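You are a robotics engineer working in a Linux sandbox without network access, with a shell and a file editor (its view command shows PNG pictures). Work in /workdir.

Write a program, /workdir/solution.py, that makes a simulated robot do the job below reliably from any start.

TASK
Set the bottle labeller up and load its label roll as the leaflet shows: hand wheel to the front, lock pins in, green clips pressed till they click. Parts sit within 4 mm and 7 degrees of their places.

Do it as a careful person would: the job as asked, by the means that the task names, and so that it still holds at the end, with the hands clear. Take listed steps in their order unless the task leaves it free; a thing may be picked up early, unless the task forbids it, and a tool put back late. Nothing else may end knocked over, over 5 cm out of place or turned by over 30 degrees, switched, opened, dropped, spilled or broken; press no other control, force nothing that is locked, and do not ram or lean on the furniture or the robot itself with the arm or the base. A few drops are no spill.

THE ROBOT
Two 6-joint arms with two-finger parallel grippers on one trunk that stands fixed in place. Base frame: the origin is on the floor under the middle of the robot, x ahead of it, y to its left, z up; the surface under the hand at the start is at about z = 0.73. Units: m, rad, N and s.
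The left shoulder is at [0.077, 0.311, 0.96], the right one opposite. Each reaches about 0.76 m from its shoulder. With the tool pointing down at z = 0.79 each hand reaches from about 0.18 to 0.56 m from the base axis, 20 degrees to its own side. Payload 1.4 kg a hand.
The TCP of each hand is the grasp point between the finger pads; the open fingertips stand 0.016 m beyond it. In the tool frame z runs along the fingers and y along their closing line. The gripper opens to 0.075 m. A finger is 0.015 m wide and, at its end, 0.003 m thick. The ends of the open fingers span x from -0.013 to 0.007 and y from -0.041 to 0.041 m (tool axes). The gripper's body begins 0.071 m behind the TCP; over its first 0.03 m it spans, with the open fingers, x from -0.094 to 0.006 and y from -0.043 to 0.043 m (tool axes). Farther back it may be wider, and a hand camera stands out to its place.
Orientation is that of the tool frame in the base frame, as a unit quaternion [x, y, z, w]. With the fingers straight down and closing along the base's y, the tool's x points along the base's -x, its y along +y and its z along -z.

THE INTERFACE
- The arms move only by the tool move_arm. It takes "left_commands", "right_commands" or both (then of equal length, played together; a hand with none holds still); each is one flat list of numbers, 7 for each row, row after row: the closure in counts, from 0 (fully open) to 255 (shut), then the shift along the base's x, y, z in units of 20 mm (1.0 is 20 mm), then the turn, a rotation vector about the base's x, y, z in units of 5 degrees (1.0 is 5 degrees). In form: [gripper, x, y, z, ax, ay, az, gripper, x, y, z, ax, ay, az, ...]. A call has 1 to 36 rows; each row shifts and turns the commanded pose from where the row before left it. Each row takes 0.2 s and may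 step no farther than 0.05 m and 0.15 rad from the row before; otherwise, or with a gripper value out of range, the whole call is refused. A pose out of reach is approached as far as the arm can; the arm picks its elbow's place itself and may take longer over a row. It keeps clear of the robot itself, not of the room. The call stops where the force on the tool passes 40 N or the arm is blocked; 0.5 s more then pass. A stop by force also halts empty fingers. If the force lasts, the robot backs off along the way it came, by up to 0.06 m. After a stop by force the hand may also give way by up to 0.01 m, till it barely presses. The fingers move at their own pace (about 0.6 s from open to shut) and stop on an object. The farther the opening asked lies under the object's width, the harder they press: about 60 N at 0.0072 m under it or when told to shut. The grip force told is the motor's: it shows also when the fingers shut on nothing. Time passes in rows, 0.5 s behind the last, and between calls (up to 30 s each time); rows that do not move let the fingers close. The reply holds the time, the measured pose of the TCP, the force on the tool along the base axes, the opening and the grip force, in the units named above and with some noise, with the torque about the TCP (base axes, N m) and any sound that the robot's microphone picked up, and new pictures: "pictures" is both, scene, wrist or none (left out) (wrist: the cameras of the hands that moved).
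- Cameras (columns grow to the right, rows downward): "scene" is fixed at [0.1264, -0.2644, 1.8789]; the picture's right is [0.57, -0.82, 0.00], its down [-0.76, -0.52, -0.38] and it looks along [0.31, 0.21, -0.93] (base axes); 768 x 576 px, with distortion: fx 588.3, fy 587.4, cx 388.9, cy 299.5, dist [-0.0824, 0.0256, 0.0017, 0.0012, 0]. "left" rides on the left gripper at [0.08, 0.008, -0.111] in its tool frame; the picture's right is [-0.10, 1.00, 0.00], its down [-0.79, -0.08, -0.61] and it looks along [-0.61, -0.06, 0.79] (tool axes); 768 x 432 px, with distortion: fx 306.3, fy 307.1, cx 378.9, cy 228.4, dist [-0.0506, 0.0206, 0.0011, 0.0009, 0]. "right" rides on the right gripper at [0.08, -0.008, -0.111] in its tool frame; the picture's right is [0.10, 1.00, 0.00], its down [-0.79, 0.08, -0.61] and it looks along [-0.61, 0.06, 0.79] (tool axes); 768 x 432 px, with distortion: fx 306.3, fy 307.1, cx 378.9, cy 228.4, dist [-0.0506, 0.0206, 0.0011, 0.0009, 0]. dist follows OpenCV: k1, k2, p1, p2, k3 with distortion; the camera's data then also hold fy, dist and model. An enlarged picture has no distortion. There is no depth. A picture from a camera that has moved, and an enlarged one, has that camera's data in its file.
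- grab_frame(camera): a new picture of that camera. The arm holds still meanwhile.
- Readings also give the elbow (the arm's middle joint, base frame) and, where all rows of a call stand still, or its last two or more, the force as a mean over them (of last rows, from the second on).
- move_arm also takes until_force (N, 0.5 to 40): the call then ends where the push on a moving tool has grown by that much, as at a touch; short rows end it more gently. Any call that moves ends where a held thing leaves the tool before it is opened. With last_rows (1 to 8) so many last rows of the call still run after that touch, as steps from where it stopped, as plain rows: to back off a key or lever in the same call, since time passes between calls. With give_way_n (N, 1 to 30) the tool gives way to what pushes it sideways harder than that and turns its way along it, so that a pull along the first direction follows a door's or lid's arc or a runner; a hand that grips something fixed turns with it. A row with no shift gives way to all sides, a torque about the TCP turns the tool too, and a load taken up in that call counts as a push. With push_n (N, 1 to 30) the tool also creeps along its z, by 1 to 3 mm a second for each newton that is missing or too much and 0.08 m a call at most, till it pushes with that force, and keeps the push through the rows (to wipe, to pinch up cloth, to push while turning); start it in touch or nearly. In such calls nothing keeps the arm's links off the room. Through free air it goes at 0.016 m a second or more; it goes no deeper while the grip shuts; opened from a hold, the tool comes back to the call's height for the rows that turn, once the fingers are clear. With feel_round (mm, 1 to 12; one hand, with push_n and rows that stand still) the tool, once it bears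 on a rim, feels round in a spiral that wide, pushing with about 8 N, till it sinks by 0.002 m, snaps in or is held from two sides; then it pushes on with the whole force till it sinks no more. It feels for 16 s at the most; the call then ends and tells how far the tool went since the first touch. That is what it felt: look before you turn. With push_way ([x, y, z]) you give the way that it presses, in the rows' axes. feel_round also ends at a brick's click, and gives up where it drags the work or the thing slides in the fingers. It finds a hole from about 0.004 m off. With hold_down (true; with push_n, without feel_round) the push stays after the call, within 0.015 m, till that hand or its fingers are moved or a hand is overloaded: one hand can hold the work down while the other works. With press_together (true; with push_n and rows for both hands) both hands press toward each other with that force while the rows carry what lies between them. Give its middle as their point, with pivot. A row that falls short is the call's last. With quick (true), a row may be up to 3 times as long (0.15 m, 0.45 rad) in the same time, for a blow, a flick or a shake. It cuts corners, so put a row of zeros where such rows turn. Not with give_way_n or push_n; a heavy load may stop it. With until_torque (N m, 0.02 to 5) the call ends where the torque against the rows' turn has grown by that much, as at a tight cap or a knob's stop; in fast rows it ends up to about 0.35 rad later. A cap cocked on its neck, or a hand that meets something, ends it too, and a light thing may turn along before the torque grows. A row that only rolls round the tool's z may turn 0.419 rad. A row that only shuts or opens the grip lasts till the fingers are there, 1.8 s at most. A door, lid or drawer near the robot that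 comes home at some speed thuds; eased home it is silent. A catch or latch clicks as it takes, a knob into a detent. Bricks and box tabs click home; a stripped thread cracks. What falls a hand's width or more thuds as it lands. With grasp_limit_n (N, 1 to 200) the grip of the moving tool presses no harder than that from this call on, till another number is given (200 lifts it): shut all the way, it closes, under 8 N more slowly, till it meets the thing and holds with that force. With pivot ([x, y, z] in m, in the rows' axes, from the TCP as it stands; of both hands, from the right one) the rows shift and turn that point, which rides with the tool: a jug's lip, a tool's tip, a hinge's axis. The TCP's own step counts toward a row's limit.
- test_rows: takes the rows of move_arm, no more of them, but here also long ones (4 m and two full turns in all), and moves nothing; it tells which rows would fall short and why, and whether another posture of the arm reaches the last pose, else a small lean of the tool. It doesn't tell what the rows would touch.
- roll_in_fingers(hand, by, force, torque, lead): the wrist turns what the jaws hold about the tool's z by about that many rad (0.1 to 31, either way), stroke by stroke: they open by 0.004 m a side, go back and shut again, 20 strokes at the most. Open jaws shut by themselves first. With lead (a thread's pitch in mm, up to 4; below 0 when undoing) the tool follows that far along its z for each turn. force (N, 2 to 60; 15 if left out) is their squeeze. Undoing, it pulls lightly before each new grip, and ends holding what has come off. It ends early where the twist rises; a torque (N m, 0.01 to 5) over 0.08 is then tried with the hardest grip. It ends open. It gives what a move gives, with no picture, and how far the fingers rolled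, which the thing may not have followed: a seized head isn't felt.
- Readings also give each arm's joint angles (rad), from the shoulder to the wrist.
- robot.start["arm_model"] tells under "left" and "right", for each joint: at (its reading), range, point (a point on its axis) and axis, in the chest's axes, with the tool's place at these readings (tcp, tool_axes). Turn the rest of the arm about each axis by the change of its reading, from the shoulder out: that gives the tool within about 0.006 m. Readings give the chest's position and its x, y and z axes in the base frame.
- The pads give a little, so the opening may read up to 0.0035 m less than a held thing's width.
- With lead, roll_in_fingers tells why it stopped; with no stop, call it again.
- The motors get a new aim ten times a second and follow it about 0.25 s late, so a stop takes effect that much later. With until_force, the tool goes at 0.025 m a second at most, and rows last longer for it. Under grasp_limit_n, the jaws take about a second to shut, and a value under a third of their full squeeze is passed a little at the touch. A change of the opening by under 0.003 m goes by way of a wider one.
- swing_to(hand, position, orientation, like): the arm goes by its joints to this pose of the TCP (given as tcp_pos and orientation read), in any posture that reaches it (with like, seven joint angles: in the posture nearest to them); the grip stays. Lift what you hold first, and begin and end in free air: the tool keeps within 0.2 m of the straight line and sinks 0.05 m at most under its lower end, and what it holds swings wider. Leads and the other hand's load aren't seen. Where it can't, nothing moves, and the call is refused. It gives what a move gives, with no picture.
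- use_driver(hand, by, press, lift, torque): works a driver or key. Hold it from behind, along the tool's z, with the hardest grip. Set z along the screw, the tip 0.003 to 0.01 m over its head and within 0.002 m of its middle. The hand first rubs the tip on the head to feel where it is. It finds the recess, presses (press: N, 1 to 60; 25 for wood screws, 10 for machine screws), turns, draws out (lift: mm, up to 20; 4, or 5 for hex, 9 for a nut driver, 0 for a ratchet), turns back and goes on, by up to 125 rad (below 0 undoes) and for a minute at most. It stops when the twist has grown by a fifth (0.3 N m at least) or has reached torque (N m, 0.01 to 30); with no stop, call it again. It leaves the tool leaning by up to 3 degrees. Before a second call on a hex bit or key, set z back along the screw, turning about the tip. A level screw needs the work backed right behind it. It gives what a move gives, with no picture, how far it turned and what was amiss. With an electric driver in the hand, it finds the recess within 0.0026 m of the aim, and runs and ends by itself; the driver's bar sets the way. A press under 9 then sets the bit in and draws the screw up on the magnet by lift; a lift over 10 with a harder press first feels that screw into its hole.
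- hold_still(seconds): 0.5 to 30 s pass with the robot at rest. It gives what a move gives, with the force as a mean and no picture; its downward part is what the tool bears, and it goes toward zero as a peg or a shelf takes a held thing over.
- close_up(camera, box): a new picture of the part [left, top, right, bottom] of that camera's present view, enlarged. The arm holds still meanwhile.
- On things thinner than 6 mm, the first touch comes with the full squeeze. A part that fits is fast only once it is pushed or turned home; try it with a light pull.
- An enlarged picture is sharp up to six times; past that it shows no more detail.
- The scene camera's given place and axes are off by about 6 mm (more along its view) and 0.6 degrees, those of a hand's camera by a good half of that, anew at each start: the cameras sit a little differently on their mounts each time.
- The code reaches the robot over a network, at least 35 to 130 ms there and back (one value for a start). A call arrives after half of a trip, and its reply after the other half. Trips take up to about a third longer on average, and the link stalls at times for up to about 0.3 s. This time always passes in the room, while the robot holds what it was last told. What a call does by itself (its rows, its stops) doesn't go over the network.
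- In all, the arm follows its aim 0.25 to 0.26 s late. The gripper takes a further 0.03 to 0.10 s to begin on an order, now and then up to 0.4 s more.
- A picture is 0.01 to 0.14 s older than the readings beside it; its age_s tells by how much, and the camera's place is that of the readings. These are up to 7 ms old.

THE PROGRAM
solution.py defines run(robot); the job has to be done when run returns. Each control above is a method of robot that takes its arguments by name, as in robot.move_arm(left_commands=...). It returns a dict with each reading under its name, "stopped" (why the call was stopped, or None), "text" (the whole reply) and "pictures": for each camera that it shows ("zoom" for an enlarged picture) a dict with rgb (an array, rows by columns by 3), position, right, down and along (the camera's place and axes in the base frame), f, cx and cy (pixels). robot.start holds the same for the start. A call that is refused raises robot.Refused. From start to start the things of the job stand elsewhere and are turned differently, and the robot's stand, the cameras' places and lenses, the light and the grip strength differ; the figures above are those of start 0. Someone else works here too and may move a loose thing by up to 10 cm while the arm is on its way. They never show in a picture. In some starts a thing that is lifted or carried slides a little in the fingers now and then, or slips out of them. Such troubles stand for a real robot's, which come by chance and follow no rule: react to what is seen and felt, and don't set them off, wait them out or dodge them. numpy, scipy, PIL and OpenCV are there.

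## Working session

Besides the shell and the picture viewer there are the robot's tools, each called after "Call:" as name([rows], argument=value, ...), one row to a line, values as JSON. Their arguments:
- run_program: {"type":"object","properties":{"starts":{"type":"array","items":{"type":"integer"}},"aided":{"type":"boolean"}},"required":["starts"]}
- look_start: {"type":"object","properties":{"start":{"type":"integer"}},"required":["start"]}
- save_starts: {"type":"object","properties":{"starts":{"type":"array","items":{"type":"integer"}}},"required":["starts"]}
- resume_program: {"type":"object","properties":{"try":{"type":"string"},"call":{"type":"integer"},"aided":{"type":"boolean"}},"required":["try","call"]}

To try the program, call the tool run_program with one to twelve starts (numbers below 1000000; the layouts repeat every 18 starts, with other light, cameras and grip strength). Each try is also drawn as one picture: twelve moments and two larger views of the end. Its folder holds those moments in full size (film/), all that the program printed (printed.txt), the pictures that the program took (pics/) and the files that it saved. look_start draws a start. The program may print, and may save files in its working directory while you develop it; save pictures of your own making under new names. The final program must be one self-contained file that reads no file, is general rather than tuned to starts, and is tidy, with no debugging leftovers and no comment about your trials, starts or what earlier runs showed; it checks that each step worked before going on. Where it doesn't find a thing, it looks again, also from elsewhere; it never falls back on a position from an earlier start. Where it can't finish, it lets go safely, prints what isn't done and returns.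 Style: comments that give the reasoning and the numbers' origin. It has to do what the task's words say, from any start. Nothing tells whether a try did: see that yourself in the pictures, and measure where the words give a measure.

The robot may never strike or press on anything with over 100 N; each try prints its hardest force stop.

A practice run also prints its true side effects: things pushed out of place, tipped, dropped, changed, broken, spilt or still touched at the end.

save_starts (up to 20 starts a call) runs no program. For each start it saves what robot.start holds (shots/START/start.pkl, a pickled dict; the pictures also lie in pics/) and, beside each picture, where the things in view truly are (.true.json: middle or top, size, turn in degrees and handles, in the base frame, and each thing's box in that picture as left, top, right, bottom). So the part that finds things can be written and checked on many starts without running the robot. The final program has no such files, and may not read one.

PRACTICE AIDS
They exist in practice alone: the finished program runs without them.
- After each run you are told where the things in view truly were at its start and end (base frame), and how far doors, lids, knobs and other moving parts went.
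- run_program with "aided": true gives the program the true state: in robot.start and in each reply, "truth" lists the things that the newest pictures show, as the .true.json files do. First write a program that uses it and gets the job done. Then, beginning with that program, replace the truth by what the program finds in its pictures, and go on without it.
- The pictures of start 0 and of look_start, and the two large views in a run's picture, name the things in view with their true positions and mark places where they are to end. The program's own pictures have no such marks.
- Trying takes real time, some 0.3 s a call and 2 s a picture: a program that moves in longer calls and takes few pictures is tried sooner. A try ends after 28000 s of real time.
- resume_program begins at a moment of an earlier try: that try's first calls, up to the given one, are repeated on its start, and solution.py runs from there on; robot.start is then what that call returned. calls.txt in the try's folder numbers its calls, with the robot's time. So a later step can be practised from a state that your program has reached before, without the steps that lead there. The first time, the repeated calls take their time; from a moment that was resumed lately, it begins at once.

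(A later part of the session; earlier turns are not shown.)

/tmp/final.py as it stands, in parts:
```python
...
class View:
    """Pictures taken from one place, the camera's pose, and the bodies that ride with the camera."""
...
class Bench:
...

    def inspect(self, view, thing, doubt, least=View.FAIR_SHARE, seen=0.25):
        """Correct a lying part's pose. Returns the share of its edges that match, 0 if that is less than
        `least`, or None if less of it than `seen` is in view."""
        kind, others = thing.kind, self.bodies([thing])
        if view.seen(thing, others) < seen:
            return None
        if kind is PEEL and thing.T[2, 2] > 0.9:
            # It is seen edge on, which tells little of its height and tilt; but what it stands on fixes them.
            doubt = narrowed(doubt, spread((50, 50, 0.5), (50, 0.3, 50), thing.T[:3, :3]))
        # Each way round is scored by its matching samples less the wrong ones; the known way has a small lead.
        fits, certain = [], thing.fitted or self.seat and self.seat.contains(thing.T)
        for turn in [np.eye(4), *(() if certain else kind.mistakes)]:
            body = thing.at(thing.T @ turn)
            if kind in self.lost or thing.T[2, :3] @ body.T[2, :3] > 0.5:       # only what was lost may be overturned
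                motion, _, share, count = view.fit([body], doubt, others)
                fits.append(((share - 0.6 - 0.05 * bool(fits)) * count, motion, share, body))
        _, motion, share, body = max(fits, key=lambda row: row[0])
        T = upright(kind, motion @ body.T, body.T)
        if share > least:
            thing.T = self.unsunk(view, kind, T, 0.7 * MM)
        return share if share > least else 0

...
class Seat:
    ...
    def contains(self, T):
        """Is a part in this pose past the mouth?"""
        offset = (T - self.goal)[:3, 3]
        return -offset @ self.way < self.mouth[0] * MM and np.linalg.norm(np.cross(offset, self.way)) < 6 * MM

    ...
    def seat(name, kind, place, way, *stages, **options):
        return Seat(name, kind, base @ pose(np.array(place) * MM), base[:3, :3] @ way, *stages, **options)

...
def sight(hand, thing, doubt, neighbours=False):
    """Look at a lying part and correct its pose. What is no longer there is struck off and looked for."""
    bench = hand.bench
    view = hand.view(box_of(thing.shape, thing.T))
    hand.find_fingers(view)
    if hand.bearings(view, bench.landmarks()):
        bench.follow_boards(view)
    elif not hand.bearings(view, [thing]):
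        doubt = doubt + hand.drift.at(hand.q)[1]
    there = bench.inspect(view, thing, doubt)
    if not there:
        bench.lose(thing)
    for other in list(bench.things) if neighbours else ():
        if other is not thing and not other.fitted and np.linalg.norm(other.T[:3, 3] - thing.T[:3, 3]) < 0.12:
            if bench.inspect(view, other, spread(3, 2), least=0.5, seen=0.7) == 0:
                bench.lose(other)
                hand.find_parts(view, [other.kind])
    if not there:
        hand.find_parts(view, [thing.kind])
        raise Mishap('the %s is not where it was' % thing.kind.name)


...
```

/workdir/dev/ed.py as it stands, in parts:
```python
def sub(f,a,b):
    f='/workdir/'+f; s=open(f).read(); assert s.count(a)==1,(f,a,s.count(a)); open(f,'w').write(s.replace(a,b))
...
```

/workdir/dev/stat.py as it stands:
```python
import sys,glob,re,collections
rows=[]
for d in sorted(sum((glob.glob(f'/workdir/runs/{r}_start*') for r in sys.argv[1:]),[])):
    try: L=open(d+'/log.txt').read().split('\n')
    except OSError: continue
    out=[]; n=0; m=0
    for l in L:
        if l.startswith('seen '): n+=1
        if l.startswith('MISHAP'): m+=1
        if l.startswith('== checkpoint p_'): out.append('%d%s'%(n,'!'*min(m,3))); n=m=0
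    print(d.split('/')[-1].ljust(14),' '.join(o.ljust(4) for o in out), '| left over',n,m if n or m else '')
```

```bash
cd /workdir; PYTHONPATH=dev python3 - <<'E'
from ed import *
sub('src/55_bench.py','''    def inspect(self, view, thing, doubt, least=View.FAIR_SHARE, seen=0.25):''','''    def inspect(self, view, thing, doubt, least=View.FAIR_SHARE, seen=0.25, in_passing=False):''')
sub('src/55_bench.py','''        fits, certain = [], thing.fitted or self.seat and self.seat.contains(thing.T)''','''        # A look in passing is too poor to tell the ways apart.
        fits, certain = [], in_passing or thing.fitted or self.seat and self.seat.contains(thing.T)''')
sub('src/80_work.py','''least=0.5, seen=0.7) == 0:''','''least=0.5, seen=0.7, in_passing=True) == 0:''')
E
python3 dev/strip.py /tmp/final.py; ./build.sh dev/aid.py dev/full.py; cat dev/full.py; cat dev/aid.py
```

```text
undefined set()
2146 lines
@guarded
@profiled
def run(robot):
    Job(Counted(robot)).run()

# ===== dev aids =====
import pickle,sys,os,time,json,re
np.set_printoptions(precision=1,suppress=True,linewidth=220)
LOG=[]
def note(*a):
    if not LOG: LOG.append(open('log.txt','w'))
    print(*[f'{x:.2f}' if isinstance(x,(float,np.floating)) else x for x in a],flush=True,file=LOG[0])
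NAMES={'side plate':PLATE,'white peel plate':PEEL,'black roller':BLACK_ROLLER,'orange drive roller':ORANGE_ROLLER,'yellow guide disc':DISC,'label roll':ROLL,'blue take-up spool':SPOOL,'red lock pin':PIN,'green axle clip':CLIP}
def true_bench(s):
    L=json.load(open('/workdir/dev/truth.json'))[str(s%18)]; b=Bench()
    for n,T in L:
        T=np.array(T)
        if n=='labeller base': b.base=Body(base_shape(),T)
        elif 'board' in n: b.boards.append(Body(roller_board_shape() if n=='roller board' else reel_board_shape(),T))
        else: b.things.append(Thing(NAMES[n],T))
    return b
SNAP=[0]
def snap(view,bodies,bench,tag=''):
    p=view.pictures[-1]; img=(255*(p.rgb[:,:,::-1]/255.)**(1/1.3)).astype(np.uint8)
    v=View(view.pictures,view.camera,view.riders[:1])
    for B,O,col,vv in ((bench.landmarks(),[t for t in bench.things if not any(t.shape is b.shape and np.linalg.norm(t.T[:3,3]-b.T[:3,3])<.015 for b in bodies)]+bodies,(255,128,0),v),(bodies,bench.landmarks(),(0,255,255),v),([view.riders[0].at(view.camera@view.riders[0].T)],bodies,(255,0,255),View(view.pictures,view.camera)))[:3 if view.riders else 2]:
        try: m=vv._marks(p,B,np.eye(4),O,5,3000)
        except Exception: continue
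        for u in m.pixel: cv2.circle(img,tuple(np.round(u*16).astype(int)),11,col,-1,cv2.LINE_AA,4)
    SNAP[0]+=1; cv2.imwrite(f's{SNAP[0]:03d}.jpg',img,[1,92]); note('  snap',SNAP[0])
    pickle.dump(([dict(rgb=q.rgb,focal=q.focal,centre=q.centre,dist=q.dist) for q in view.pictures],view.camera,[(b.T,) for b in bodies],[r.T for r in view.riders],[(t.kind.name,t.T,t.fitted) for t in bench.things],bench.base.T,view.riders[0].shape.half[1] if view.riders else None,[k.name for k in KINDS if bodies and k.shape is bodies[0].shape]),open(f's{SNAP[0]:03d}.pkl','wb')) if KEEP else None
KEEP=False
class Counted:
    def __init__(s,r,n=0): s.r=r; s.n=n; s.start=r.start; s.Refused=r.Refused; s.t=0
    def __getattr__(s,k):
        f=getattr(s.r,k)
        def g(**a):
            s.n+=1; r=f(**a); s.t=r.get('t',s.t)
            if r.get('truth'): s.truth=r['truth']
            if r.get('stopped'): note('STOPPED',r['stopped'])
            if r.get('heard'): note('HEARD',repr(r['heard']))
            return r
        return g
def check(hand,T,kind):
    L=[np.array(t['centre']) for t in getattr(hand.robot,'truth',[]) if NAMES.get(t['name']) is kind]
    c=apply(T,kind.shape.middle*(kind is not PIN))
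    if L: note('   truth-est',(min(L,key=lambda p:np.linalg.norm(p-c))-c)*1e3,'elbow %.2f'%hand.q[2])
def start_no(): return int(os.getcwd().split('start')[-1].split('_')[0])
class Pk(pickle.Pickler):
    def persistent_id(s,o):
        if isinstance(o,Counted): return ('robot',0)
        if isinstance(o,Kind): return ('kind',KINDS.index(o))
        if isinstance(o,Shape):
            L=[k.shape for k in KINDS]+[b[0] for b in BOARDS]
            return ('shape',[i for i,x in enumerate(L) if x is o][0]) if any(x is o for x in L) else ('base',0)
        if isinstance(o,type) and o.__name__ in ('Job','Hand','Bench','Body','Thing','Chain','Drift','Seat'): return ('class',o.__name__)
        if isinstance(o,dict) and 'text' in o: return ('reply',0)
def checkpoint(name,job):
    robot=job.hands[0].robot; name=name.replace(' ','_'); note('== checkpoint',name,'call',robot.n,'t',robot.t,'cpu %.0f'%time.process_time(),time.strftime('%H:%M:%S'))
    Pk(open(f'cp_{robot.n}.pkl','wb')).dump(job)
def restore(run,n,robot):
    robot=Counted(robot,n)
    class U(pickle.Unpickler):
        def persistent_load(s,p):
            k,i=p
            return {'robot':lambda:robot,'kind':lambda:KINDS[i],'shape':lambda:([k.shape for k in KINDS]+[b[0] for b in BOARDS])[i],'base':base_shape,'class':lambda:globals()[i],'reply':lambda:robot.start}[k]()
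    return U(open(f'/workdir/runs/{run}/cp_{n}.pkl','rb')).load()
def guarded(f):
    def g(robot):
        try: f(robot)
        except Exception:
            import traceback; note(traceback.format_exc()); print('CRASH')
    return g
def is_true(thing):
    if 'start' not in os.getcwd(): return ''
    d=min(np.linalg.norm(t.T[:3,3]-thing.T[:3,3]) for t in true_bench(start_no()).things if t.kind is thing.kind)
    return 'TRUE' if d<.03 else 'FALSE? %.0f'%(d*1e3)
def profiled(f):
    def g(robot):
        import cProfile
        p=cProfile.Profile(time.process_time); p.enable()
        try: f(robot)
        finally: p.disable(); p.dump_stats('prof.out')
    return g
```

Call:
run_program(starts=[136,137,138,139,140,141,142,143,144,145,146,147], aided=true)

```text
start 136: the program ran to its end; ended at 1109 s after 801 calls; force stops 0; side effects: none; picture: runs/037_start136/film.png
truly, at the start (base frame, m): yellow guide disc middle [0.397, 0.367, 0.772], turned -93.0 degrees; yellow guide disc middle [0.477, 0.362, 0.772], turned -93.0 degrees; label roll middle [0.411, 0.261, 0.766], turned -93.0 degrees; blue take-up spool middle [0.351, 0.264, 0.758], turned -6.0 degrees; red lock pin middle [0.588, 0.381, 0.77], turned -93.0 degrees; red lock pin middle [0.585, 0.326, 0.77], turned -93.0 degrees; side plate middle [0.548, -0.378, 0.765], turned -88.0 degrees; side plate middle [0.606, -0.376, 0.765], turned -88.0 degrees; orange drive roller middle [0.358, -0.442, 0.752], turned -138.0 degrees; black roller middle [0.374, -0.115, 0.744], turned 15.0 degrees; white peel plate middle [0.424, -0.276, 0.756], turned -88.0 degrees; green axle clip middle [0.537, -0.263, 0.745], turned -134.0 degrees; green axle clip middle [0.602, -0.273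, 0.745], turned -88.0 degrees; roller board middle [0.486, -0.346, 0.74], turned -88.0 degrees; labeller base middle [0.52, -0.025, 0.782], turned -90.0 degrees; reel board middle [0.499, 0.311, 0.748], turned -93.0 degrees
truly, at the end (base frame, m): yellow guide disc middle [0.544, 0.093, 0.814], turned -90.0 degrees; yellow guide disc middle [0.495, 0.093, 0.814], turned -89.0 degrees; label roll middle [0.52, 0.093, 0.814], turned -90.0 degrees; blue take-up spool middle [0.52, 0.01, 0.814], turned 90.0 degrees; red lock pin middle [0.483, 0.011, 0.831], turned -66.0 degrees; red lock pin middle [0.484, 0.093, 0.831], turned -53.0 degrees; side plate middle [0.576, -0.12, 0.767], turned -90.0 degrees; side plate middle [0.464, -0.12, 0.767], turned -90.0 degrees; orange drive roller middle [0.513, -0.148, 0.781], turned -90.0 degrees; black roller middle [0.52, -0.108, 0.781], turned -90.0 degrees; white peel plate middle [0.52, -0.075, 0.781], turned -90.0 degrees; green axle clip middle [0.576, -0.128, 0.797], turned -90.0 degrees; green axle clip middle [0.464, -0.128, 0.797], turned -90.0 degrees; pink cleaning cloth middle [0.43, 0.573, 0.755]; roller board middle [0.486, -0.346, 0.74], turned -88.0 degrees; reel board middle [0.499, 0.31, 0.748], turned -93.0 degrees
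making way: the fingers missed the green clip

start 137: the program ran to its end; ended at 1030 s after 792 calls; force stops 0; side effects: none; picture: runs/037_start137/film.png
truly, at the start (base frame, m): yellow guide disc middle [0.386, 0.367, 0.772], turned -88.0 degrees; yellow guide disc middle [0.466, 0.369, 0.772], turned -88.0 degrees; label roll middle [0.468, 0.256, 0.766], turned 88.0 degrees; blue take-up spool middle [0.37, 0.083, 0.75], turned 93.0 degrees; red lock pin middle [0.575, 0.397, 0.77], turned -88.0 degrees; red lock pin middle [0.576, 0.342, 0.77], turned -88.0 degrees; side plate middle [0.55, -0.38, 0.765], turned -90.0 degrees; side plate middle [0.608, -0.38, 0.765], turned -90.0 degrees; orange drive roller middle [0.345, -0.406, 0.752], turned 0.0 degrees; black roller middle [0.516, -0.498, 0.744], turned 96.0 degrees; white peel plate middle [0.43, -0.273, 0.756], turned -90.0 degrees; green axle clip middle [0.539, -0.262, 0.745], turned -127.0 degrees; green axle clip middle [0.608, -0.277, 0.745], turned -90.0 degrees; pink cleaning cloth middle [0.43, 0.573, 0.755]; reel board middle [0.492, 0.319, 0.748], turned -88.0 degrees; washing tray middle [0.52, 0.57, 0.742], turned -90.0 degrees
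truly, at the end (base frame, m): yellow guide disc middle [0.544, 0.093, 0.814], turned -90.0 degrees; yellow guide disc middle [0.496, 0.093, 0.814], turned -90.0 degrees; label roll middle [0.52, 0.093, 0.814], turned 90.0 degrees; blue take-up spool middle [0.52, 0.01, 0.814], turned 90.0 degrees; red lock pin middle [0.484, 0.094, 0.831], turned -113.0 degrees; red lock pin middle [0.484, 0.01, 0.831], turned -102.0 degrees; side plate middle [0.576, -0.12, 0.767], turned -90.0 degrees; side plate middle [0.464, -0.12, 0.767], turned -90.0 degrees; orange drive roller middle [0.513, -0.148, 0.781], turned -90.0 degrees; black roller middle [0.52, -0.108, 0.781], turned 90.0 degrees; white peel plate middle [0.519, -0.075, 0.781], turned -90.0 degrees; green axle clip middle [0.576, -0.128, 0.797], turned -90.0 degrees; green axle clip middle [0.464, -0.128, 0.797], turned -91.0 degrees; pink cleaning cloth middle [0.43, 0.573, 0.755]; roller board middle [0.49, -0.345, 0.74], turned -90.0 degrees; reel board middle [0.491, 0.319, 0.748], turned -88.0 degrees

start 138: the program ran to its end; ended at 1049 s after 739 calls; force stops 0; side effects: none; picture: runs/037_start138/film.png
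truly, at the start (base frame, m): yellow guide disc middle [0.401, 0.297, 0.772], turned -88.0 degrees; yellow guide disc middle [0.48, 0.3, 0.772], turned -88.0 degrees; label roll middle [0.478, 0.222, 0.766], turned -11.0 degrees; blue take-up spool middle [0.346, 0.193, 0.754], turned 140.0 degrees; red lock pin middle [0.589, 0.329, 0.77], turned -88.0 degrees; red lock pin middle [0.592, 0.274, 0.77], turned -88.0 degrees; side plate middle [0.55, -0.43, 0.765], turned -90.0 degrees; side plate middle [0.608, -0.43, 0.765], turned -90.0 degrees; orange drive roller middle [0.382, -0.423, 0.752], turned -85.0 degrees; black roller middle [0.394, -0.519, 0.744], turned -92.0 degrees; white peel plate middle [0.43, -0.323, 0.756], turned -90.0 degrees; green axle clip middle [0.55, -0.327, 0.745], turned -90.0 degrees; green axle clip middle [0.608, -0.327, 0.745], turned -90.0 degrees; pink cleaning cloth middle [0.43, 0.523, 0.755]; reel board middle [0.507, 0.251, 0.748], turned -88.0 degrees; washing tray middle [0.52, 0.52, 0.742], turned -90.0 degrees
truly, at the end (base frame, m): yellow guide disc middle [0.544, 0.043, 0.814], turned -90.0 degrees; yellow guide disc middle [0.495, 0.043, 0.814], turned -88.0 degrees; label roll middle [0.52, 0.043, 0.814], turned 90.0 degrees; blue take-up spool middle [0.52, -0.04, 0.814], turned 90.0 degrees; red lock pin middle [0.484, 0.043, 0.831], turned -127.0 degrees; red lock pin middle [0.484, -0.039, 0.831], turned -126.0 degrees; side plate middle [0.576, -0.17, 0.767], turned -90.0 degrees; side plate middle [0.464, -0.169, 0.767], turned -90.0 degrees; orange drive roller middle [0.512, -0.198, 0.781], turned -91.0 degrees; black roller middle [0.52, -0.157, 0.781], turned -91.0 degrees; white peel plate middle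 [0.519, -0.125, 0.781], turned -90.0 degrees; green axle clip middle [0.576, -0.178, 0.797], turned -90.0 degrees; green axle clip middle [0.464, -0.177, 0.797], turned -90.0 degrees; pink cleaning cloth middle [0.43, 0.523, 0.755]; roller board middle [0.49, -0.395, 0.74], turned -90.0 degrees; reel board middle [0.507, 0.251, 0.748], turned -88.0 degrees
inner disc: the guide disc slipped out of the fingers

start 139: the program ran to its end; ended at 1278 s after 1012 calls; force stops 0; side effects: none; picture: runs/037_start139/film.png
truly, at the start (base frame, m): yellow guide disc middle [0.387, 0.252, 0.772], turned -89.0 degrees; yellow guide disc middle [0.467, 0.253, 0.772], turned -89.0 degrees; label roll middle [0.409, 0.147, 0.766], turned -89.0 degrees; blue take-up spool middle [0.481, 0.156, 0.758], turned -61.0 degrees; red lock pin middle [0.577, 0.28, 0.77], turned -89.0 degrees; red lock pin middle [0.578, 0.225, 0.77], turned -89.0 degrees; side plate middle [0.536, -0.482, 0.765], turned -88.0 degrees; side plate middle [0.594, -0.48, 0.765], turned -88.0 degrees; orange drive roller middle [0.444, -0.56, 0.752], turned 30.0 degrees; black roller middle [0.363, -0.296, 0.744], turned 176.0 degrees; white peel plate middle [0.413, -0.378, 0.756], turned -88.0 degrees; green axle clip middle [0.533, -0.379, 0.745], turned -88.0 degrees; green axle clip middle [0.591, -0.377, 0.745], turned -88.0 degrees; pink cleaning cloth middle [0.43, 0.473, 0.755]; washing tray middle [0.52, 0.47, 0.742], turned -90.0 degrees; roller board middle [0.475, -0.448, 0.74], turned -88.0 degrees
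truly, at the end (base frame, m): yellow guide disc middle [0.544, -0.007, 0.814], turned -90.0 degrees; yellow guide disc middle [0.496, -0.007, 0.814], turned -90.0 degrees; label roll middle [0.52, -0.007, 0.814], turned -90.0 degrees; blue take-up spool middle [0.519, -0.09, 0.814], turned -90.0 degrees; red lock pin middle [0.484, -0.006, 0.831], turned -24.0 degrees; red lock pin middle [0.484, -0.09, 0.831], turned -18.0 degrees; side plate middle [0.576, -0.22, 0.767], turned -90.0 degrees; side plate middle [0.464, -0.219, 0.767], turned -90.0 degrees; orange drive roller middle [0.513, -0.248, 0.781], turned -91.0 degrees; black roller middle [0.521, -0.208, 0.781], turned 89.0 degrees; white peel plate middle [0.52, -0.175, 0.781], turned -91.0 degrees; green axle clip middle [0.576, -0.228, 0.797], turned -90.0 degrees; green axle clip middle [0.464, -0.227, 0.797], turned -91.0 degrees; pink cleaning cloth middle [0.43, 0.473, 0.755]; roller board middle [0.475, -0.448, 0.74], turned -88.0 degrees; washing tray middle [0.52, 0.47, 0.742], turned -90.0 degrees
front clip: the green clip did not stay in its place

start 140: the program ran to its end; ended at 937 s after 711 calls; force stops 0; side effects: none; picture: runs/037_start140/film.png
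truly, at the start (base frame, m): yellow guide disc middle [0.352, 0.443, 0.772], turned -88.0 degrees; yellow guide disc middle [0.432, 0.445, 0.772], turned -88.0 degrees; label roll middle [0.428, 0.364, 0.766], turned -28.0 degrees; blue take-up spool middle [0.309, 0.193, 0.75], turned 71.0 degrees; red lock pin middle [0.541, 0.474, 0.77], turned -88.0 degrees; red lock pin middle [0.543, 0.419, 0.77], turned -88.0 degrees; side plate middle [0.498, -0.281, 0.765], turned -90.0 degrees; side plate middle [0.556, -0.282, 0.765], turned -90.0 degrees; orange drive roller middle [0.378, -0.37, 0.751], turned -18.0 degrees; black roller middle [0.378, -0.238, 0.76], turned -90.0 degrees; white peel plate middle [0.378, -0.174, 0.756], turned -90.0 degrees; green axle clip middle [0.498, -0.178, 0.745], turned -90.0 degrees; green axle clip middle [0.556, -0.179, 0.745], turned -90.0 degrees; roller board middle [0.438, -0.246, 0.74], turned -90.0 degrees; reel board middle [0.459, 0.396, 0.748], turned -88.0 degrees; pink cleaning cloth middle [0.38, 0.673, 0.755]
truly, at the end (base frame, m): yellow guide disc middle [0.446, 0.193, 0.814], turned -90.0 degrees; yellow guide disc middle [0.494, 0.193, 0.814], turned -90.0 degrees; label roll middle [0.47, 0.193, 0.814], turned -90.0 degrees; blue take-up spool middle [0.47, 0.11, 0.814], turned 90.0 degrees; red lock pin middle [0.435, 0.193, 0.831], turned -77.0 degrees; red lock pin middle [0.434, 0.11, 0.831], turned -77.0 degrees; side plate middle [0.526, -0.02, 0.767], turned -90.0 degrees; side plate middle [0.414, -0.02, 0.767], turned -90.0 degrees; orange drive roller middle [0.462, -0.048, 0.781], turned -91.0 degrees; black roller middle [0.47, -0.008, 0.781], turned -91.0 degrees; white peel plate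 middle [0.47, 0.025, 0.781], turned -90.0 degrees; green axle clip middle [0.526, -0.028, 0.797], turned -90.0 degrees; green axle clip middle [0.414, -0.028, 0.797], turned -91.0 degrees; reel board middle [0.459, 0.397, 0.748], turned -88.0 degrees; roller board middle [0.438, -0.246, 0.74], turned -90.0 degrees; pink cleaning cloth middle [0.38, 0.673, 0.755]

start 141: the program ran to its end; ended at 1040 s after 812 calls; force stops 0; side effects: none; picture: runs/037_start141/film.png
truly, at the start (base frame, m): yellow guide disc middle [0.4, 0.302, 0.772], turned -89.0 degrees; yellow guide disc middle [0.48, 0.303, 0.772], turned -89.0 degrees; label roll middle [0.482, 0.219, 0.766], turned 138.0 degrees; blue take-up spool middle [0.377, 0.055, 0.75], turned 6.0 degrees; red lock pin middle [0.59, 0.329, 0.77], turned -89.0 degrees; red lock pin middle [0.591, 0.274, 0.77], turned -89.0 degrees; side plate middle [0.554, -0.427, 0.765], turned -86.0 degrees; side plate middle [0.611, -0.424, 0.765], turned -86.0 degrees; orange drive roller middle [0.434, -0.462, 0.76], turned -86.0 degrees; black roller middle [0.401, -0.531, 0.744], turned -91.0 degrees; white peel plate middle [0.427, -0.329, 0.756], turned -86.0 degrees; green axle clip middle [0.552, -0.311, 0.745], turned 50.0 degrees; green axle clip middle [0.605, -0.321, 0.745], turned -86.0 degrees; pink cleaning cloth middle [0.43, 0.523, 0.755]; reel board middle [0.506, 0.253, 0.748], turned -89.0 degrees; washing tray middle [0.52, 0.52, 0.742], turned -90.0 degrees
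truly, at the end (base frame, m): yellow guide disc middle [0.544, 0.043, 0.814], turned -90.0 degrees; yellow guide disc middle [0.496, 0.043, 0.814], turned -90.0 degrees; label roll middle [0.52, 0.043, 0.814], turned 90.0 degrees; blue take-up spool middle [0.52, -0.04, 0.814], turned 90.0 degrees; red lock pin middle [0.484, 0.043, 0.831], turned -134.0 degrees; red lock pin middle [0.484, -0.039, 0.831], turned -137.0 degrees; side plate middle [0.576, -0.17, 0.767], turned -90.0 degrees; side plate middle [0.464, -0.17, 0.767], turned -90.0 degrees; orange drive roller middle [0.513, -0.198, 0.781], turned -90.0 degrees; black roller middle [0.521, -0.158, 0.781], turned -91.0 degrees; white peel plate middle [0.52, -0.125, 0.781], turned -90.0 degrees; green axle clip middle [0.464, -0.178, 0.797], turned 90.0 degrees; green axle clip middle [0.576, -0.178, 0.797], turned -90.0 degrees; pink cleaning cloth middle [0.43, 0.523, 0.755]; roller board middle [0.49, -0.396, 0.74], turned -86.0 degrees; reel board middle [0.506, 0.253, 0.748], turned -89.0 degrees

start 142: the program ran to its end; ended at 1066 s after 810 calls; force stops 0; side effects: none; picture: runs/037_start142/film.png
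truly, at the start (base frame, m): yellow guide disc middle [0.4, 0.32, 0.772], turned -90.0 degrees; yellow guide disc middle [0.48, 0.32, 0.772], turned -90.0 degrees; label roll middle [0.42, 0.215, 0.766], turned -90.0 degrees; blue take-up spool middle [0.504, 0.202, 0.758], turned -150.0 degrees; red lock pin middle [0.59, 0.345, 0.77], turned -90.0 degrees; red lock pin middle [0.59, 0.29, 0.77], turned -90.0 degrees; side plate middle [0.55, -0.38, 0.765], turned -90.0 degrees; side plate middle [0.608, -0.38, 0.765], turned -90.0 degrees; orange drive roller middle [0.423, -0.459, 0.75], turned -103.0 degrees; black roller middle [0.32, -0.29, 0.744], turned 3.0 degrees; white peel plate middle [0.43, -0.273, 0.756], turned -90.0 degrees; green axle clip middle [0.545, -0.258, 0.745], turned -113.0 degrees; green axle clip middle [0.608, -0.277, 0.745], turned -90.0 degrees; pink cleaning cloth middle [0.43, 0.573, 0.755]; roller board middle [0.49, -0.345, 0.74], turned -90.0 degrees; labeller base middle [0.52, -0.025, 0.782], turned -90.0 degrees
truly, at the end (base frame, m): yellow guide disc middle [0.544, 0.093, 0.814], turned -90.0 degrees; yellow guide disc middle [0.495, 0.093, 0.814], turned -90.0 degrees; label roll middle [0.52, 0.093, 0.814], turned -90.0 degrees; blue take-up spool middle [0.52, 0.01, 0.814], turned -90.0 degrees; red lock pin middle [0.484, 0.01, 0.831], turned -67.0 degrees; red lock pin middle [0.484, 0.093, 0.831], turned -68.0 degrees; side plate middle [0.576, -0.12, 0.767], turned -90.0 degrees; side plate middle [0.464, -0.12, 0.767], turned -90.0 degrees; orange drive roller middle [0.513, -0.148, 0.781], turned -90.0 degrees; black roller middle [0.52, -0.108, 0.781], turned -90.0 degrees; white peel plate middle [0.52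, -0.075, 0.781], turned -90.0 degrees; green axle clip middle [0.576, -0.128, 0.797], turned -90.0 degrees; green axle clip middle [0.464, -0.128, 0.797], turned -90.0 degrees; pink cleaning cloth middle [0.43, 0.573, 0.755]; roller board middle [0.49, -0.345, 0.74], turned -90.0 degrees; reel board middle [0.504, 0.27, 0.748], turned -90.0 degrees

start 143: the program ran to its end; ended at 1012 s after 820 calls; force stops 0; side effects: none; picture: runs/037_start143/film.png
truly, at the start (base frame, m): yellow guide disc middle [0.384, 0.225, 0.772], turned -92.0 degrees; yellow guide disc middle [0.464, 0.222, 0.772], turned -92.0 degrees; label roll middle [0.434, 0.119, 0.766], turned 97.0 degrees; blue take-up spool middle [0.558, 0.323, 0.75], turned 82.0 degrees; red lock pin middle [0.575, 0.243, 0.77], turned -92.0 degrees; red lock pin middle [0.573, 0.188, 0.77], turned -92.0 degrees; side plate middle [0.572, -0.482, 0.765], turned -86.0 degrees; side plate middle [0.63, -0.478, 0.765], turned -86.0 degrees; orange drive roller middle [0.411, -0.596, 0.751], turned -44.0 degrees; black roller middle [0.45, -0.447, 0.76], turned -86.0 degrees; white peel plate middle [0.445, -0.384, 0.756], turned -86.0 degrees; green axle clip middle [0.584, -0.374, 0.745], turned -107.0 degrees; green axle clip middle [0.623, -0.375, 0.745], turned -86.0 degrees; pink cleaning cloth middle [0.43, 0.473, 0.755]; washing tray middle [0.52, 0.47, 0.742], turned -90.0 degrees; reel board middle [0.487, 0.171, 0.748], turned -92.0 degrees
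truly, at the end (base frame, m): yellow guide disc middle [0.544, -0.007, 0.814], turned -90.0 degrees; yellow guide disc middle [0.495, -0.007, 0.814], turned -90.0 degrees; label roll middle [0.52, -0.007, 0.814], turned 90.0 degrees; blue take-up spool middle [0.519, -0.09, 0.814], turned 90.0 degrees; red lock pin middle [0.484, -0.09, 0.831], turned -102.0 degrees; red lock pin middle [0.484, -0.007, 0.831], turned -105.0 degrees; side plate middle [0.576, -0.22, 0.767], turned -90.0 degrees; side plate middle [0.464, -0.22, 0.767], turned -90.0 degrees; orange drive roller middle [0.513, -0.248, 0.781], turned -91.0 degrees; black roller middle [0.52, -0.208, 0.781], turned -91.0 degrees; white peel plate middle [0.52, -0.175, 0.781], turned -90.0 degrees; green axle clip middle [0.576, -0.228, 0.797], turned -90.0 degrees; green axle clip middle [0.464, -0.228, 0.797], turned -90.0 degrees; pink cleaning cloth middle [0.43, 0.473, 0.755]; roller board middle [0.51, -0.451, 0.74], turned -86.0 degrees; washing tray middle [0.52, 0.47, 0.742], turned -90.0 degrees

start 144: the program ran to its end; ended at 978 s after 753 calls; force stops 0; side effects: none; picture: runs/037_start144/film.png
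truly, at the start (base frame, m): yellow guide disc middle [0.345, 0.457, 0.772], turned -91.0 degrees; yellow guide disc middle [0.425, 0.456, 0.772], turned -91.0 degrees; label roll middle [0.363, 0.352, 0.766], turned -91.0 degrees; blue take-up spool middle [0.585, 0.304, 0.755], turned 19.0 degrees; red lock pin middle [0.535, 0.479, 0.77], turned -91.0 degrees; red lock pin middle [0.535, 0.424, 0.77], turned -91.0 degrees; side plate middle [0.5, -0.28, 0.765], turned -90.0 degrees; side plate middle [0.558, -0.28, 0.765], turned -90.0 degrees; orange drive roller middle [0.391, -0.275, 0.755], turned -85.0 degrees; black roller middle [0.392, -0.386, 0.744], turned 110.0 degrees; white peel plate middle [0.38, -0.173, 0.756], turned -90.0 degrees; green axle clip middle [0.5, -0.177, 0.745], turned -90.0 degrees; green axle clip middle [0.558, -0.177, 0.745], turned -90.0 degrees; reel board middle [0.449, 0.406, 0.748], turned -91.0 degrees; pink cleaning cloth middle [0.38, 0.673, 0.755]; roller board middle [0.44, -0.245, 0.74], turned -90.0 degrees
truly, at the end (base frame, m): yellow guide disc middle [0.494, 0.193, 0.814], turned -90.0 degrees; yellow guide disc middle [0.445, 0.193, 0.814], turned -90.0 degrees; label roll middle [0.47, 0.193, 0.814], turned -90.0 degrees; blue take-up spool middle [0.47, 0.11, 0.814], turned 90.0 degrees; red lock pin middle [0.434, 0.111, 0.831], turned -102.0 degrees; red lock pin middle [0.433, 0.193, 0.831], turned -102.0 degrees; side plate middle [0.526, -0.02, 0.767], turned -90.0 degrees; side plate middle [0.414, -0.019, 0.767], turned -90.0 degrees; orange drive roller middle [0.463, -0.048, 0.781], turned -91.0 degrees; black roller middle [0.47, -0.008, 0.781], turned 89.0 degrees; white peel plate middle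 [0.47, 0.025, 0.781], turned -90.0 degrees; green axle clip middle [0.526, -0.028, 0.797], turned -90.0 degrees; green axle clip middle [0.414, -0.027, 0.797], turned -91.0 degrees; reel board middle [0.449, 0.405, 0.748], turned -91.0 degrees; roller board middle [0.441, -0.245, 0.74], turned -90.0 degrees; pink cleaning cloth middle [0.38, 0.673, 0.755]

start 145: the program ran to its end; ended at 1230 s after 853 calls; force stops 0; side effects: none; picture: runs/037_start145/film.png
truly, at the start (base frame, m): yellow guide disc middle [0.389, 0.324, 0.772], turned -87.0 degrees; yellow guide disc middle [0.469, 0.327, 0.772], turned -87.0 degrees; label roll middle [0.489, 0.235, 0.767], turned -153.0 degrees; blue take-up spool middle [0.34, 0.108, 0.75], turned 167.0 degrees; red lock pin middle [0.578, 0.357, 0.77], turned -87.0 degrees; red lock pin middle [0.58, 0.302, 0.77], turned -87.0 degrees; side plate middle [0.55, -0.38, 0.765], turned -90.0 degrees; side plate middle [0.608, -0.38, 0.765], turned -90.0 degrees; orange drive roller middle [0.48, -0.45, 0.752], turned 155.0 degrees; black roller middle [0.351, -0.05, 0.744], turned 19.0 degrees; white peel plate middle [0.43, -0.273, 0.756], turned -90.0 degrees; green axle clip middle [0.55, -0.277, 0.745], turned -90.0 degrees; green axle clip middle [0.614, -0.247, 0.745], turned 59.0 degrees; roller board middle [0.49, -0.345, 0.74], turned -90.0 degrees; labeller base middle [0.52, -0.025, 0.782], turned -90.0 degrees; reel board middle [0.496, 0.278, 0.748], turned -87.0 degrees
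truly, at the end (base frame, m): yellow guide disc middle [0.544, 0.093, 0.814], turned -90.0 degrees; yellow guide disc middle [0.495, 0.093, 0.814], turned -91.0 degrees; label roll middle [0.52, 0.093, 0.814], turned -90.0 degrees; blue take-up spool middle [0.52, 0.01, 0.814], turned -90.0 degrees; red lock pin middle [0.484, 0.093, 0.831], turned -91.0 degrees; red lock pin middle [0.484, 0.01, 0.831], turned -101.0 degrees; side plate middle [0.576, -0.12, 0.767], turned -90.0 degrees; side plate middle [0.464, -0.12, 0.767], turned -90.0 degrees; orange drive roller middle [0.513, -0.148, 0.781], turned -90.0 degrees; black roller middle [0.52, -0.108, 0.781], turned -90.0 degrees; white peel plate middle [0.519, -0.075, 0.781], turned -90.0 degrees; green axle clip middle [0.464, -0.128, 0.797], turned -90.0 degrees; green axle clip middle [0.576, -0.128, 0.797], turned 90.0 degrees; roller board middle [0.49, -0.345, 0.74], turned -90.0 degrees; pink cleaning cloth middle [0.43, 0.573, 0.755]; reel board middle [0.496, 0.278, 0.748], turned -87.0 degrees
rear clip: the green clip is not where it was
rear clip: the green clip is not where it was

start 146: the program ran to its end; ended at 1075 s after 800 calls; force stops 0; side effects: none; picture: runs/037_start146/film.png
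truly, at the start (base frame, m): yellow guide disc middle [0.387, 0.361, 0.772], turned -93.0 degrees; yellow guide disc middle [0.467, 0.357, 0.772], turned -93.0 degrees; label roll middle [0.424, 0.304, 0.766], turned -86.0 degrees; blue take-up spool middle [0.377, 0.05, 0.75], turned -58.0 degrees; red lock pin middle [0.578, 0.376, 0.77], turned -93.0 degrees; red lock pin middle [0.575, 0.321, 0.77], turned -93.0 degrees; side plate middle [0.539, -0.378, 0.765], turned -88.0 degrees; side plate middle [0.597, -0.376, 0.765], turned -88.0 degrees; orange drive roller middle [0.654, -0.415, 0.747], turned -2.0 degrees; black roller middle [0.452, -0.444, 0.752], turned 103.0 degrees; white peel plate middle [0.414, -0.276, 0.756], turned -88.0 degrees; green axle clip middle [0.534, -0.275, 0.745], turned -88.0 degrees; green axle clip middle [0.592, -0.273, 0.745], turned -88.0 degrees; pink cleaning cloth middle [0.43, 0.573, 0.755]; reel board middle [0.489, 0.305, 0.748], turned -93.0 degrees; washing tray middle [0.52, 0.57, 0.742], turned -90.0 degrees
truly, at the end (base frame, m): yellow guide disc middle [0.544, 0.093, 0.814], turned -90.0 degrees; yellow guide disc middle [0.495, 0.093, 0.814], turned -90.0 degrees; label roll middle [0.52, 0.093, 0.814], turned -90.0 degrees; blue take-up spool middle [0.52, 0.01, 0.814], turned -90.0 degrees; red lock pin middle [0.484, 0.01, 0.831], turned -138.0 degrees; red lock pin middle [0.484, 0.093, 0.831], turned -134.0 degrees; side plate middle [0.576, -0.12, 0.767], turned -90.0 degrees; side plate middle [0.464, -0.12, 0.767], turned -90.0 degrees; orange drive roller middle [0.513, -0.149, 0.781], turned -90.0 degrees; black roller middle [0.52, -0.109, 0.781], turned 90.0 degrees; white peel plate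 middle [0.52, -0.076, 0.781], turned -90.0 degrees; green axle clip middle [0.576, -0.128, 0.797], turned -90.0 degrees; green axle clip middle [0.464, -0.128, 0.797], turned -90.0 degrees; pink cleaning cloth middle [0.43, 0.573, 0.755]; roller board middle [0.477, -0.346, 0.74], turned -88.0 degrees; reel board middle [0.489, 0.305, 0.748], turned -93.0 degrees

start 147: the program ran to its end; ended at 1198 s after 843 calls; force stops 0; side effects: none; picture: runs/037_start147/film.png
truly, at the start (base frame, m): yellow guide disc middle [0.428, 0.287, 0.772], turned -94.0 degrees; yellow guide disc middle [0.508, 0.281, 0.772], turned -94.0 degrees; label roll middle [0.467, 0.175, 0.766], turned 66.0 degrees; blue take-up spool middle [0.37, -0.001, 0.75], turned -44.0 degrees; red lock pin middle [0.619, 0.297, 0.77], turned -94.0 degrees; red lock pin middle [0.615, 0.242, 0.77], turned -94.0 degrees; side plate middle [0.55, -0.48, 0.765], turned -90.0 degrees; side plate middle [0.608, -0.48, 0.765], turned -90.0 degrees; orange drive roller middle [0.394, -0.592, 0.747], turned -54.0 degrees; black roller middle [0.318, -0.442, 0.744], turned 0.0 degrees; white peel plate middle [0.43, -0.373, 0.756], turned -90.0 degrees; green axle clip middle [0.539, -0.345, 0.745], turned 77.0 degrees; green axle clip middle [0.615, -0.351, 0.745], turned 135.0 degrees; pink cleaning cloth middle [0.43, 0.473, 0.755]; washing tray middle [0.52, 0.47, 0.742], turned -90.0 degrees; reel board middle [0.529, 0.229, 0.748], turned -94.0 degrees
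truly, at the end (base frame, m): yellow guide disc middle [0.544, -0.007, 0.814], turned -90.0 degrees; yellow guide disc middle [0.496, -0.007, 0.814], turned -90.0 degrees; label roll middle [0.52, -0.007, 0.814], turned 90.0 degrees; blue take-up spool middle [0.518, -0.09, 0.814], turned -90.0 degrees; red lock pin middle [0.484, -0.09, 0.831], turned -107.0 degrees; red lock pin middle [0.484, -0.006, 0.831], turned -91.0 degrees; side plate middle [0.576, -0.22, 0.767], turned -90.0 degrees; side plate middle [0.464, -0.22, 0.767], turned -90.0 degrees; orange drive roller middle [0.513, -0.248, 0.781], turned -91.0 degrees; black roller middle [0.521, -0.208, 0.781], turned 90.0 degrees; white peel plate middle [0.519, -0.175, 0.781], turned -90.0 degrees; green axle clip middle [0.576, -0.228, 0.797], turned 90.0 degrees; green axle clip middle [0.464, -0.228, 0.797], turned 90.0 degrees; pink cleaning cloth middle [0.43, 0.473, 0.755]; roller board middle [0.488, -0.445, 0.74], turned -90.0 degrees; washing tray middle [0.52, 0.47, 0.742], turned -90.0 degrees
right lock pin: the lock pin did not stay in its place
```

```bash
cd /workdir; cp -r src dev/src_037; python3 dev/stat.py 037; for d in runs/037_*; do echo -n "$d "; grep -c "HEARD.*snap" $d/log.txt | tr '\n' ' '; grep HEARD $d/log.txt | sort | uniq -c | tr '\n' ' '; echo; done
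```

```text
037_start136   1    2!   1    1    1    1    1    1    1    1    1    1    1    | left over 0 
037_start137   1    1    1    2    1    1    1    1    1    1    1    1    1    | left over 0 
037_start138   1    1    1    1    1    1    1    1!   1    1    1    1    1    | left over 0 
037_start139   1    1    1    3    1    1    2!   1    1    1    1    1    1    | left over 0 
037_start140   1    1    1    1    1    1    1    1    1    1    1    1    1    | left over 0 
037_start141   1    1    1    1    1    1    1    1    1    1    1    1    1    | left over 0 
037_start142   1    1    1    1    1    1    1    1    1    1    1    1    1    | left over 0 
037_start143   1    1    1    1    1    1    1    1    1    1    1    1    1    | left over 0 
037_start144   1    1    1    1    1    0    1    1    1    1    1    1    1    | left over 0 
037_start145   1    2    1    1    1    1!!  1    1    1    1    1    1    1    | left over 0 
037_start146   1    1    1    1    1    1    1    1    1    1    1    1    1    | left over 0 
037_start147   1    1    1    1    1    1    1    1    1    1    1    1    1!   | left over 0 
runs/037_start136 2       2 HEARD 'snap' 
runs/037_start137 2       2 HEARD 'snap' 
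runs/037_start138 2       2 HEARD 'snap' 
runs/037_start139 2       2 HEARD 'snap' 
runs/037_start140 2       2 HEARD 'snap' 
runs/037_start141 2       2 HEARD 'snap' 
runs/037_start142 2       2 HEARD 'snap' 
runs/037_start143 2       2 HEARD 'snap' 
runs/037_start144 2       2 HEARD 'snap' 
runs/037_start145 2       2 HEARD 'snap' 
runs/037_start146 2       2 HEARD 'snap' 
runs/037_start147 2       2 HEARD 'snap' 
```

```bash
cd /workdir; n=$(grep -n "MISHAP" runs/037_start139/log.txt | cut -d: -f1); sed -n "$((n-75)),$((n+45))p" runs/037_start139/log.txt | grep -v "^fingers\|^ways" | cut -c1-170
```

```text
PRESSED True [ 577.4 -227.5  796.3]
== checkpoint p_rear_clip call 520 t 673.80 cpu 164 04:46:42
route front clip 0.90 right front clip
plan 0.90 25.00
bearings 0.84 1128 [ 0.  -2.9  1.3  0.5  0.1  0. ]
sight green clip 0.92 seen 0.78 tint 1.00 0.04 [ 592.1 -377.3  745. ] [ 1.   0.2 -0.4  1.1 -1.5  0.9]
  snap 68
plan 0.90 30.00
bearings 0.78 981 [-0.4  1.5 -0.3  0.1  0.1  0.4]
sight green clip 0.95 seen 0.78 tint 1.00 0.01 [ 592.2 -377.3  744.7] [ 0.2 -0.  -0.3  0.3 -0.9  0.7]
  snap 69
close in [ 0.9  0.1  1.  -0.2 -0.7 -0. ]
close in [ 2.1 -1.5  3.9 -0.4 -1.1 -0.1]
close in [ 0.1  0.3  0.4  0.2 -0.2  0.1]
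gap 63.00 54.60
held 0 0.97 [ 0.2 -0.1  0.9 -0.2 -1.3 -0.2]
  snap 70
== checkpoint t_front_clip call 549 t 708.30 cpu 168 04:47:24
held 0 0.96 [ 0.7 -0.  -0.4 -0.1  0.2  0.3]
bearings 0.78 921 [ 0.5 -1.2 -0.1 -0.   0.2 -0.2]
  snap 71
   truth-est [-0.9 -0.2 -0.3] elbow 2.14
held 0 0.96 [-0.3  0.1  0.2  0.6 -0.2  0.9]
bearings 0.79 849 [-0.1 -0.2  0.1 -0.1 -0.1 -0.1]
  snap 72
   truth-est [-0.3  0.   0.4] elbow 2.18
line up [-2.2  0.1 19.2  0.7 -6.6  0.6]
held 0 0.96 [ 0.  -0.  -0.1  0.1  0.3  0.2]
bearings 0.81 755 [-0.3  1.8  0.2 -0.1  0.   0.3]
  snap 73
   truth-est [-1.  -0.   0.1] elbow 2.18
line up [-0.5  2.1 12.5  0.2 -6.4  0.3]
held 0 0.96 [ 0.  -0.   0.   0.1 -0.1  0.1]
bearings 0.82 709 [ 0.   0.3 -0.   0.1 -0.   0.1]
  snap 74
   truth-est [-1.2 -0.2 -0.5] elbow 2.18
line up [-0.3  0.4 12.1  0.3 -6.4  0.2]
engaged [ 0.5  0.7  3.5  0.1 -6.   0.5]
shoved 1 7 -6 0.5 [ 3.  -0.3  4.2 -0.2 -5.3  0.4]
shoved 1 7 -6 0.5 [ 3.9 -0.1  4.1 -0.2 -5.4  0.5]
shoved 1 7 -6 0.5 [ 4.1 -0.3  4.1 -0.2 -5.4  0.5]
shoved 1 7 -6 0.5 [ 4.6 -0.3  4.4 -0.2 -5.4  0.5]
shoved 1 7 -6 0.5 [ 5.  -0.4  4.6 -0.3 -5.5  0.5]
shoved 0 0 0 1.5 [ 2.9 -0.8  3.2 -0.7 -0.9  0.7]
shoved 0 0 0 3.0 [ 2.4 -0.9  2.8 -0.7 -0.7  0.7]
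shoved 1 -7 0 0.5 [-2.4  1.7  6.3 -0.  -1.3  0.4]
shoved 1 -7 0 0.5 [-3.2 -1.4  4.4 -0.  -1.  -0.4]
shoved 1 -7 0 0.5 [-4.1  1.7  4.   0.1 -0.8  0.2]
shoved 1 -7 0 0.5 [-3.9 -1.1  3.8  0.  -0.8 -0.2]
shoved 1 -7 0 0.5 [-5.1  1.6  3.6  0.1 -0.6  0.2]
shoved 0 0 0 1.5 [ 1.6 -0.5  4.2  0.  -0.5 -0.3]
shoved 0 0 0 3.0 [ 1.4  0.9  3.4 -0.  -0.5 -0.1]
shoved 1 7 0 0.5 [ 3.3 -0.8  3.8 -0.3  0.5  0.1]
shoved 1 7 0 0.5 [ 4.1 -0.   4.3 -0.1  0.5  0.2]
shoved 1 7 0 0.5 [ 4.5 -0.5  4.1 -0.3  0.5  0.2]
shoved 1 7 0 0.5 [ 5.2 -0.3  4.4 -0.2  0.4  0.3]
shoved 0 0 0 1.5 [ 3.   2.2  4.1  0.  -0.9  0.7]
shoved 0 0 0 3.0 [ 2.6 -0.4  3.  -0.1 -0.6  0.4]
shoved 0 0 0 4.0 [ 2.2  1.4  2.8 -0.  -0.6  0.7]
held 0 0.95 [ 0.7  0.1 -0.4  0.5 -0.2  0.9]
held 0.05 0.95 [ 0.7  0.1 -0.4  0.5 -0.2  1. ]
bearings 0.64 630 [ 1.2 -1.2  0.1  0.2  0.1  0.1]
  snap 75
   truth-est [-2.3  1.   1.6] elbow 2.05
seen [ 4.8  0.1  4.   0.6 -1.   1.7]
bearings 0.78 892 [-0.4  0.3  0.1 -0.2 -0.1  0. ]
sight green clip 0.97 seen 0.81 tint 1.00 0.03 [ 468.4 -229.5  801.5] [ 3.9 -1.4  5.   1.3 -1.4 -4.8]
  snap 76
FINAL front clip [ 3.9 -1.4  5.   1.3 -1.4 -4.8]
MISHAP front clip the green clip did not stay in its place
== checkpoint m_front_clip call 603 t 781.50 cpu 174 04:49:19
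route front clip 0.09 right front clip
plan 0.09 30.00
bearings 0.84 908 [-0.2  1.  -0.1  0.   0.   0.2]
sight green clip 0.95 seen 0.81 tint 1.00 0.03 [ 467.8 -229.3  802. ] [-0.5  0.1  0.4 -0.4  0.4 -0.9]
  snap 77
plan 0.08 30.00
bearings 0.79 836 [-0.6  1.2  0.2 -0.   0.1  0.1]
sight green clip 0.97 seen 0.80 tint 1.00 0.05 [ 467.9 -229.5  802.1] [ 0.1 -0.2  0.2 -0.4 -0.2 -0.2]
  snap 78
close in [ 0.2  1.  -0.1 -0.1 -0.4  0. ]
close in [-0.4  0.8  0.5  0.2 -0.3  0.2]
gap 62.90 53.90
held 0 0.95 [ 0.1  0.   0.3  0.  -0.9  1.4]
  snap 79
== checkpoint t_front_clip call 622 t 805.70 cpu 178 04:49:51
held 0 0.97 [ 0.1 -0.  -0.1  0.   0.3  0.3]
bearings 0.79 901 [ 0.2 -0.7  0.1 -0.2 -0.1 -0.2]
  snap 80
   truth-est [-0.3 -0.4 -0.3] elbow 2.15
held 0 0.96 [ 0.1  0.   0.   0.2 -0.5  0.1]
bearings 0.80 833 [-0.3 -0.2  0.1  0.   0.  -0.1]
  snap 81
   truth-est [-0.8  0.1 -0.2] elbow 2.18
line up [ 0.3  1.  19.7  0.2 -7.   0.4]
held 0 0.97 [-0.  -0.   0.   0.1  0.  -0. ]
bearings 0.84 668 [ 0.2 -1.1 -0.3 -0.1 -0.1 -0.1]
  snap 82
   truth-est [-0.5 -0.2 -0.5] elbow 2.18
line up [-1.  -0.6 11.1 -0.1 -6.2  0. ]
held 0 0.97 [ 0.  0. -0.  0.  0. -0.]
bearings 0.83 672 [-0.   0.1 -0.  -0.  -0.1 -0. ]
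  snap 83
   truth-est [-0.3  0.3 -0.4] elbow 2.18
line up [-1.2  0.8 11.   0.4 -6.2 -0.2]
engaged [ 1.5 -0.1  3.  -0.  -6.2  0.3]
shoved 1 7 -6 0.5 [ 3.5 -1.5  3.5 -0.4 -5.7  0.5]
shoved 1 7 -6 0.5 [ 3.6  1.6  3.5 -0.3 -5.7  1. ]
shoved 1 7 -6 0.5 [ 4.4 -1.8  3.4 -0.6 -5.8  0.6]
shoved 1 7 -6 0.5 [ 4.4  1.   3.1 -0.4 -5.8  1.1]
shoved 1 7 -6 0.5 [ 5.3 -1.7  3.1 -0.7 -5.8  0.8]
```

```bash
cd /workdir; n=$(grep -n "MISHAP" runs/037_start147/log.txt | cut -d: -f1); sed -n "$((n-42)),$((n+20))p" runs/037_start147/log.txt | grep -v "^fingers\|^ways" | cut -c1-170
```

```text
held 0 0.88 [-0.7  0.1  0.1  0.3  0.8 -0.1]
held 0.05 0.89 [-0.2  0.1  0.   0.2  0.6 -0.1]
bearings 0.89 670 [ 1.5  1.6 -0.7  0.1  0.1  0.3]
  snap 110
   truth-est [-5.8  4.1  1. ] elbow 1.18
line up [ 2.5  1.5 30.5  0.4  1.1  0. ]
held 0 0.88 [ 0.1 -0.1 -0.  -0.1 -0.  -0. ]
held 0.05 0.88 [ 0.1 -0.1 -0.  -0.1 -0.  -0. ]
bearings 0.89 636 [-0.  -0.5  0.2 -0.  -0.1  0. ]
  snap 111
   truth-est [-5.9  3.3  1.1] elbow 1.18
line up [ 1.5 -1.7 30.4 -0.5  1.4 -0. ]
held 0 0.89 [ 0.1  0.  -0.  -0.  -0.   0. ]
held 0.05 0.88 [ 0.2  0.  -0.  -0.  -0.   0. ]
bearings 0.88 635 [-0.4 -0.6  0.1 -0.  -0.  -0.1]
  snap 112
   truth-est [-6.6  3.5  0.2] elbow 1.18
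line up [ 2.2 -0.9 31.3 -0.2  1.2  0. ]
held 0 0.89 [0. 0. 0. 0. 0. 0.]
held 0.05 0.90 [ 0.  0.  0. -0.  0.  0.]
bearings 0.88 655 [ 0.3  0.4  0.2 -0.1  0.   0.1]
  snap 113
   truth-est [-6.4  4.1  0.8] elbow 1.18
line up [ 2.1 -0.5 29.7 -0.2  1.2 -0. ]
engaged [ 0.4 -0.2 21.9  0.4  1.8  0. ]
shoved 14 0 0 1.5 [ 0.  -0.8  8.3 -0.2  0.1 -0. ]
shoved 0 0 0 1.5 [ 0.6 -0.3  2.8 -0.1 -0.1 -0. ]
shoved 0 0 0 1.5 [ 0.1 -0.6  2.2 -0.1 -0.1 -0. ]
shoved 0 0 0 3.0 [ 0.1  0.1  1.2 -0.1  0.1 -0. ]
shoved -2 0 0 2.0 [-0.4 -0.7  1.2 -0.1 -0.1 -0. ]
held 0 0.93 [-0.9  0.  -0.2  0.2  1.1 -0.1]
held 0.05 0.93 [-0.9  0.  -0.2  0.2  1.1 -0.1]
bearings 0.84 717 [ 0.8  0.8 -0.1  0.  -0.1  0.2]
  snap 114
   truth-est [-4.8  4.2  0.7] elbow 1.30
seen [0.4 0.4 2.8 0.  0.8 0. ]
bearings 0.85 934 [-0.2  0.2 -0.4  0.1 -0.1 -0.3]
sight lock pin 0.90 seen 0.56 tint 1.00 0.00 [486.4 -93.  828.9] [-1.   0.6 -2.6  1.2  8.5 -0. ]
  snap 115
FINAL right lock pin [-1.   0.6 -2.6  1.2  8.5 -0. ]
MISHAP right lock pin the lock pin did not stay in its place
== checkpoint m_right_lock_pin call 834 t 1169.80 cpu 225 04:57:09
route right lock pin 0.52 right right lock pin
plan 0.02 30.00
bearings 0.84 996 [ 0.6  2.1 -0.   0.4  0.   0.6]
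sight lock pin 0.92 seen 0.67 tint 0.96 0.00 [485.1 -93.  830.6] [-1.3 -0.   1.6 -0.2 -5.3 -0.1]
  snap 116
plan 0.02 30.00
bearings 0.81 985 [ 0.8  0.6 -0.3 -0.   0.  -0.1]
sight lock pin 0.96 seen 0.66 tint 0.99 0.00 [486.5 -93.1 830.7] [ 1.5 -0.2  0.2  0.5 -1.1 -0. ]
  snap 117
== checkpoint p_right_lock_pin call 842 t 1190.20 cpu 229 04:57:26
```

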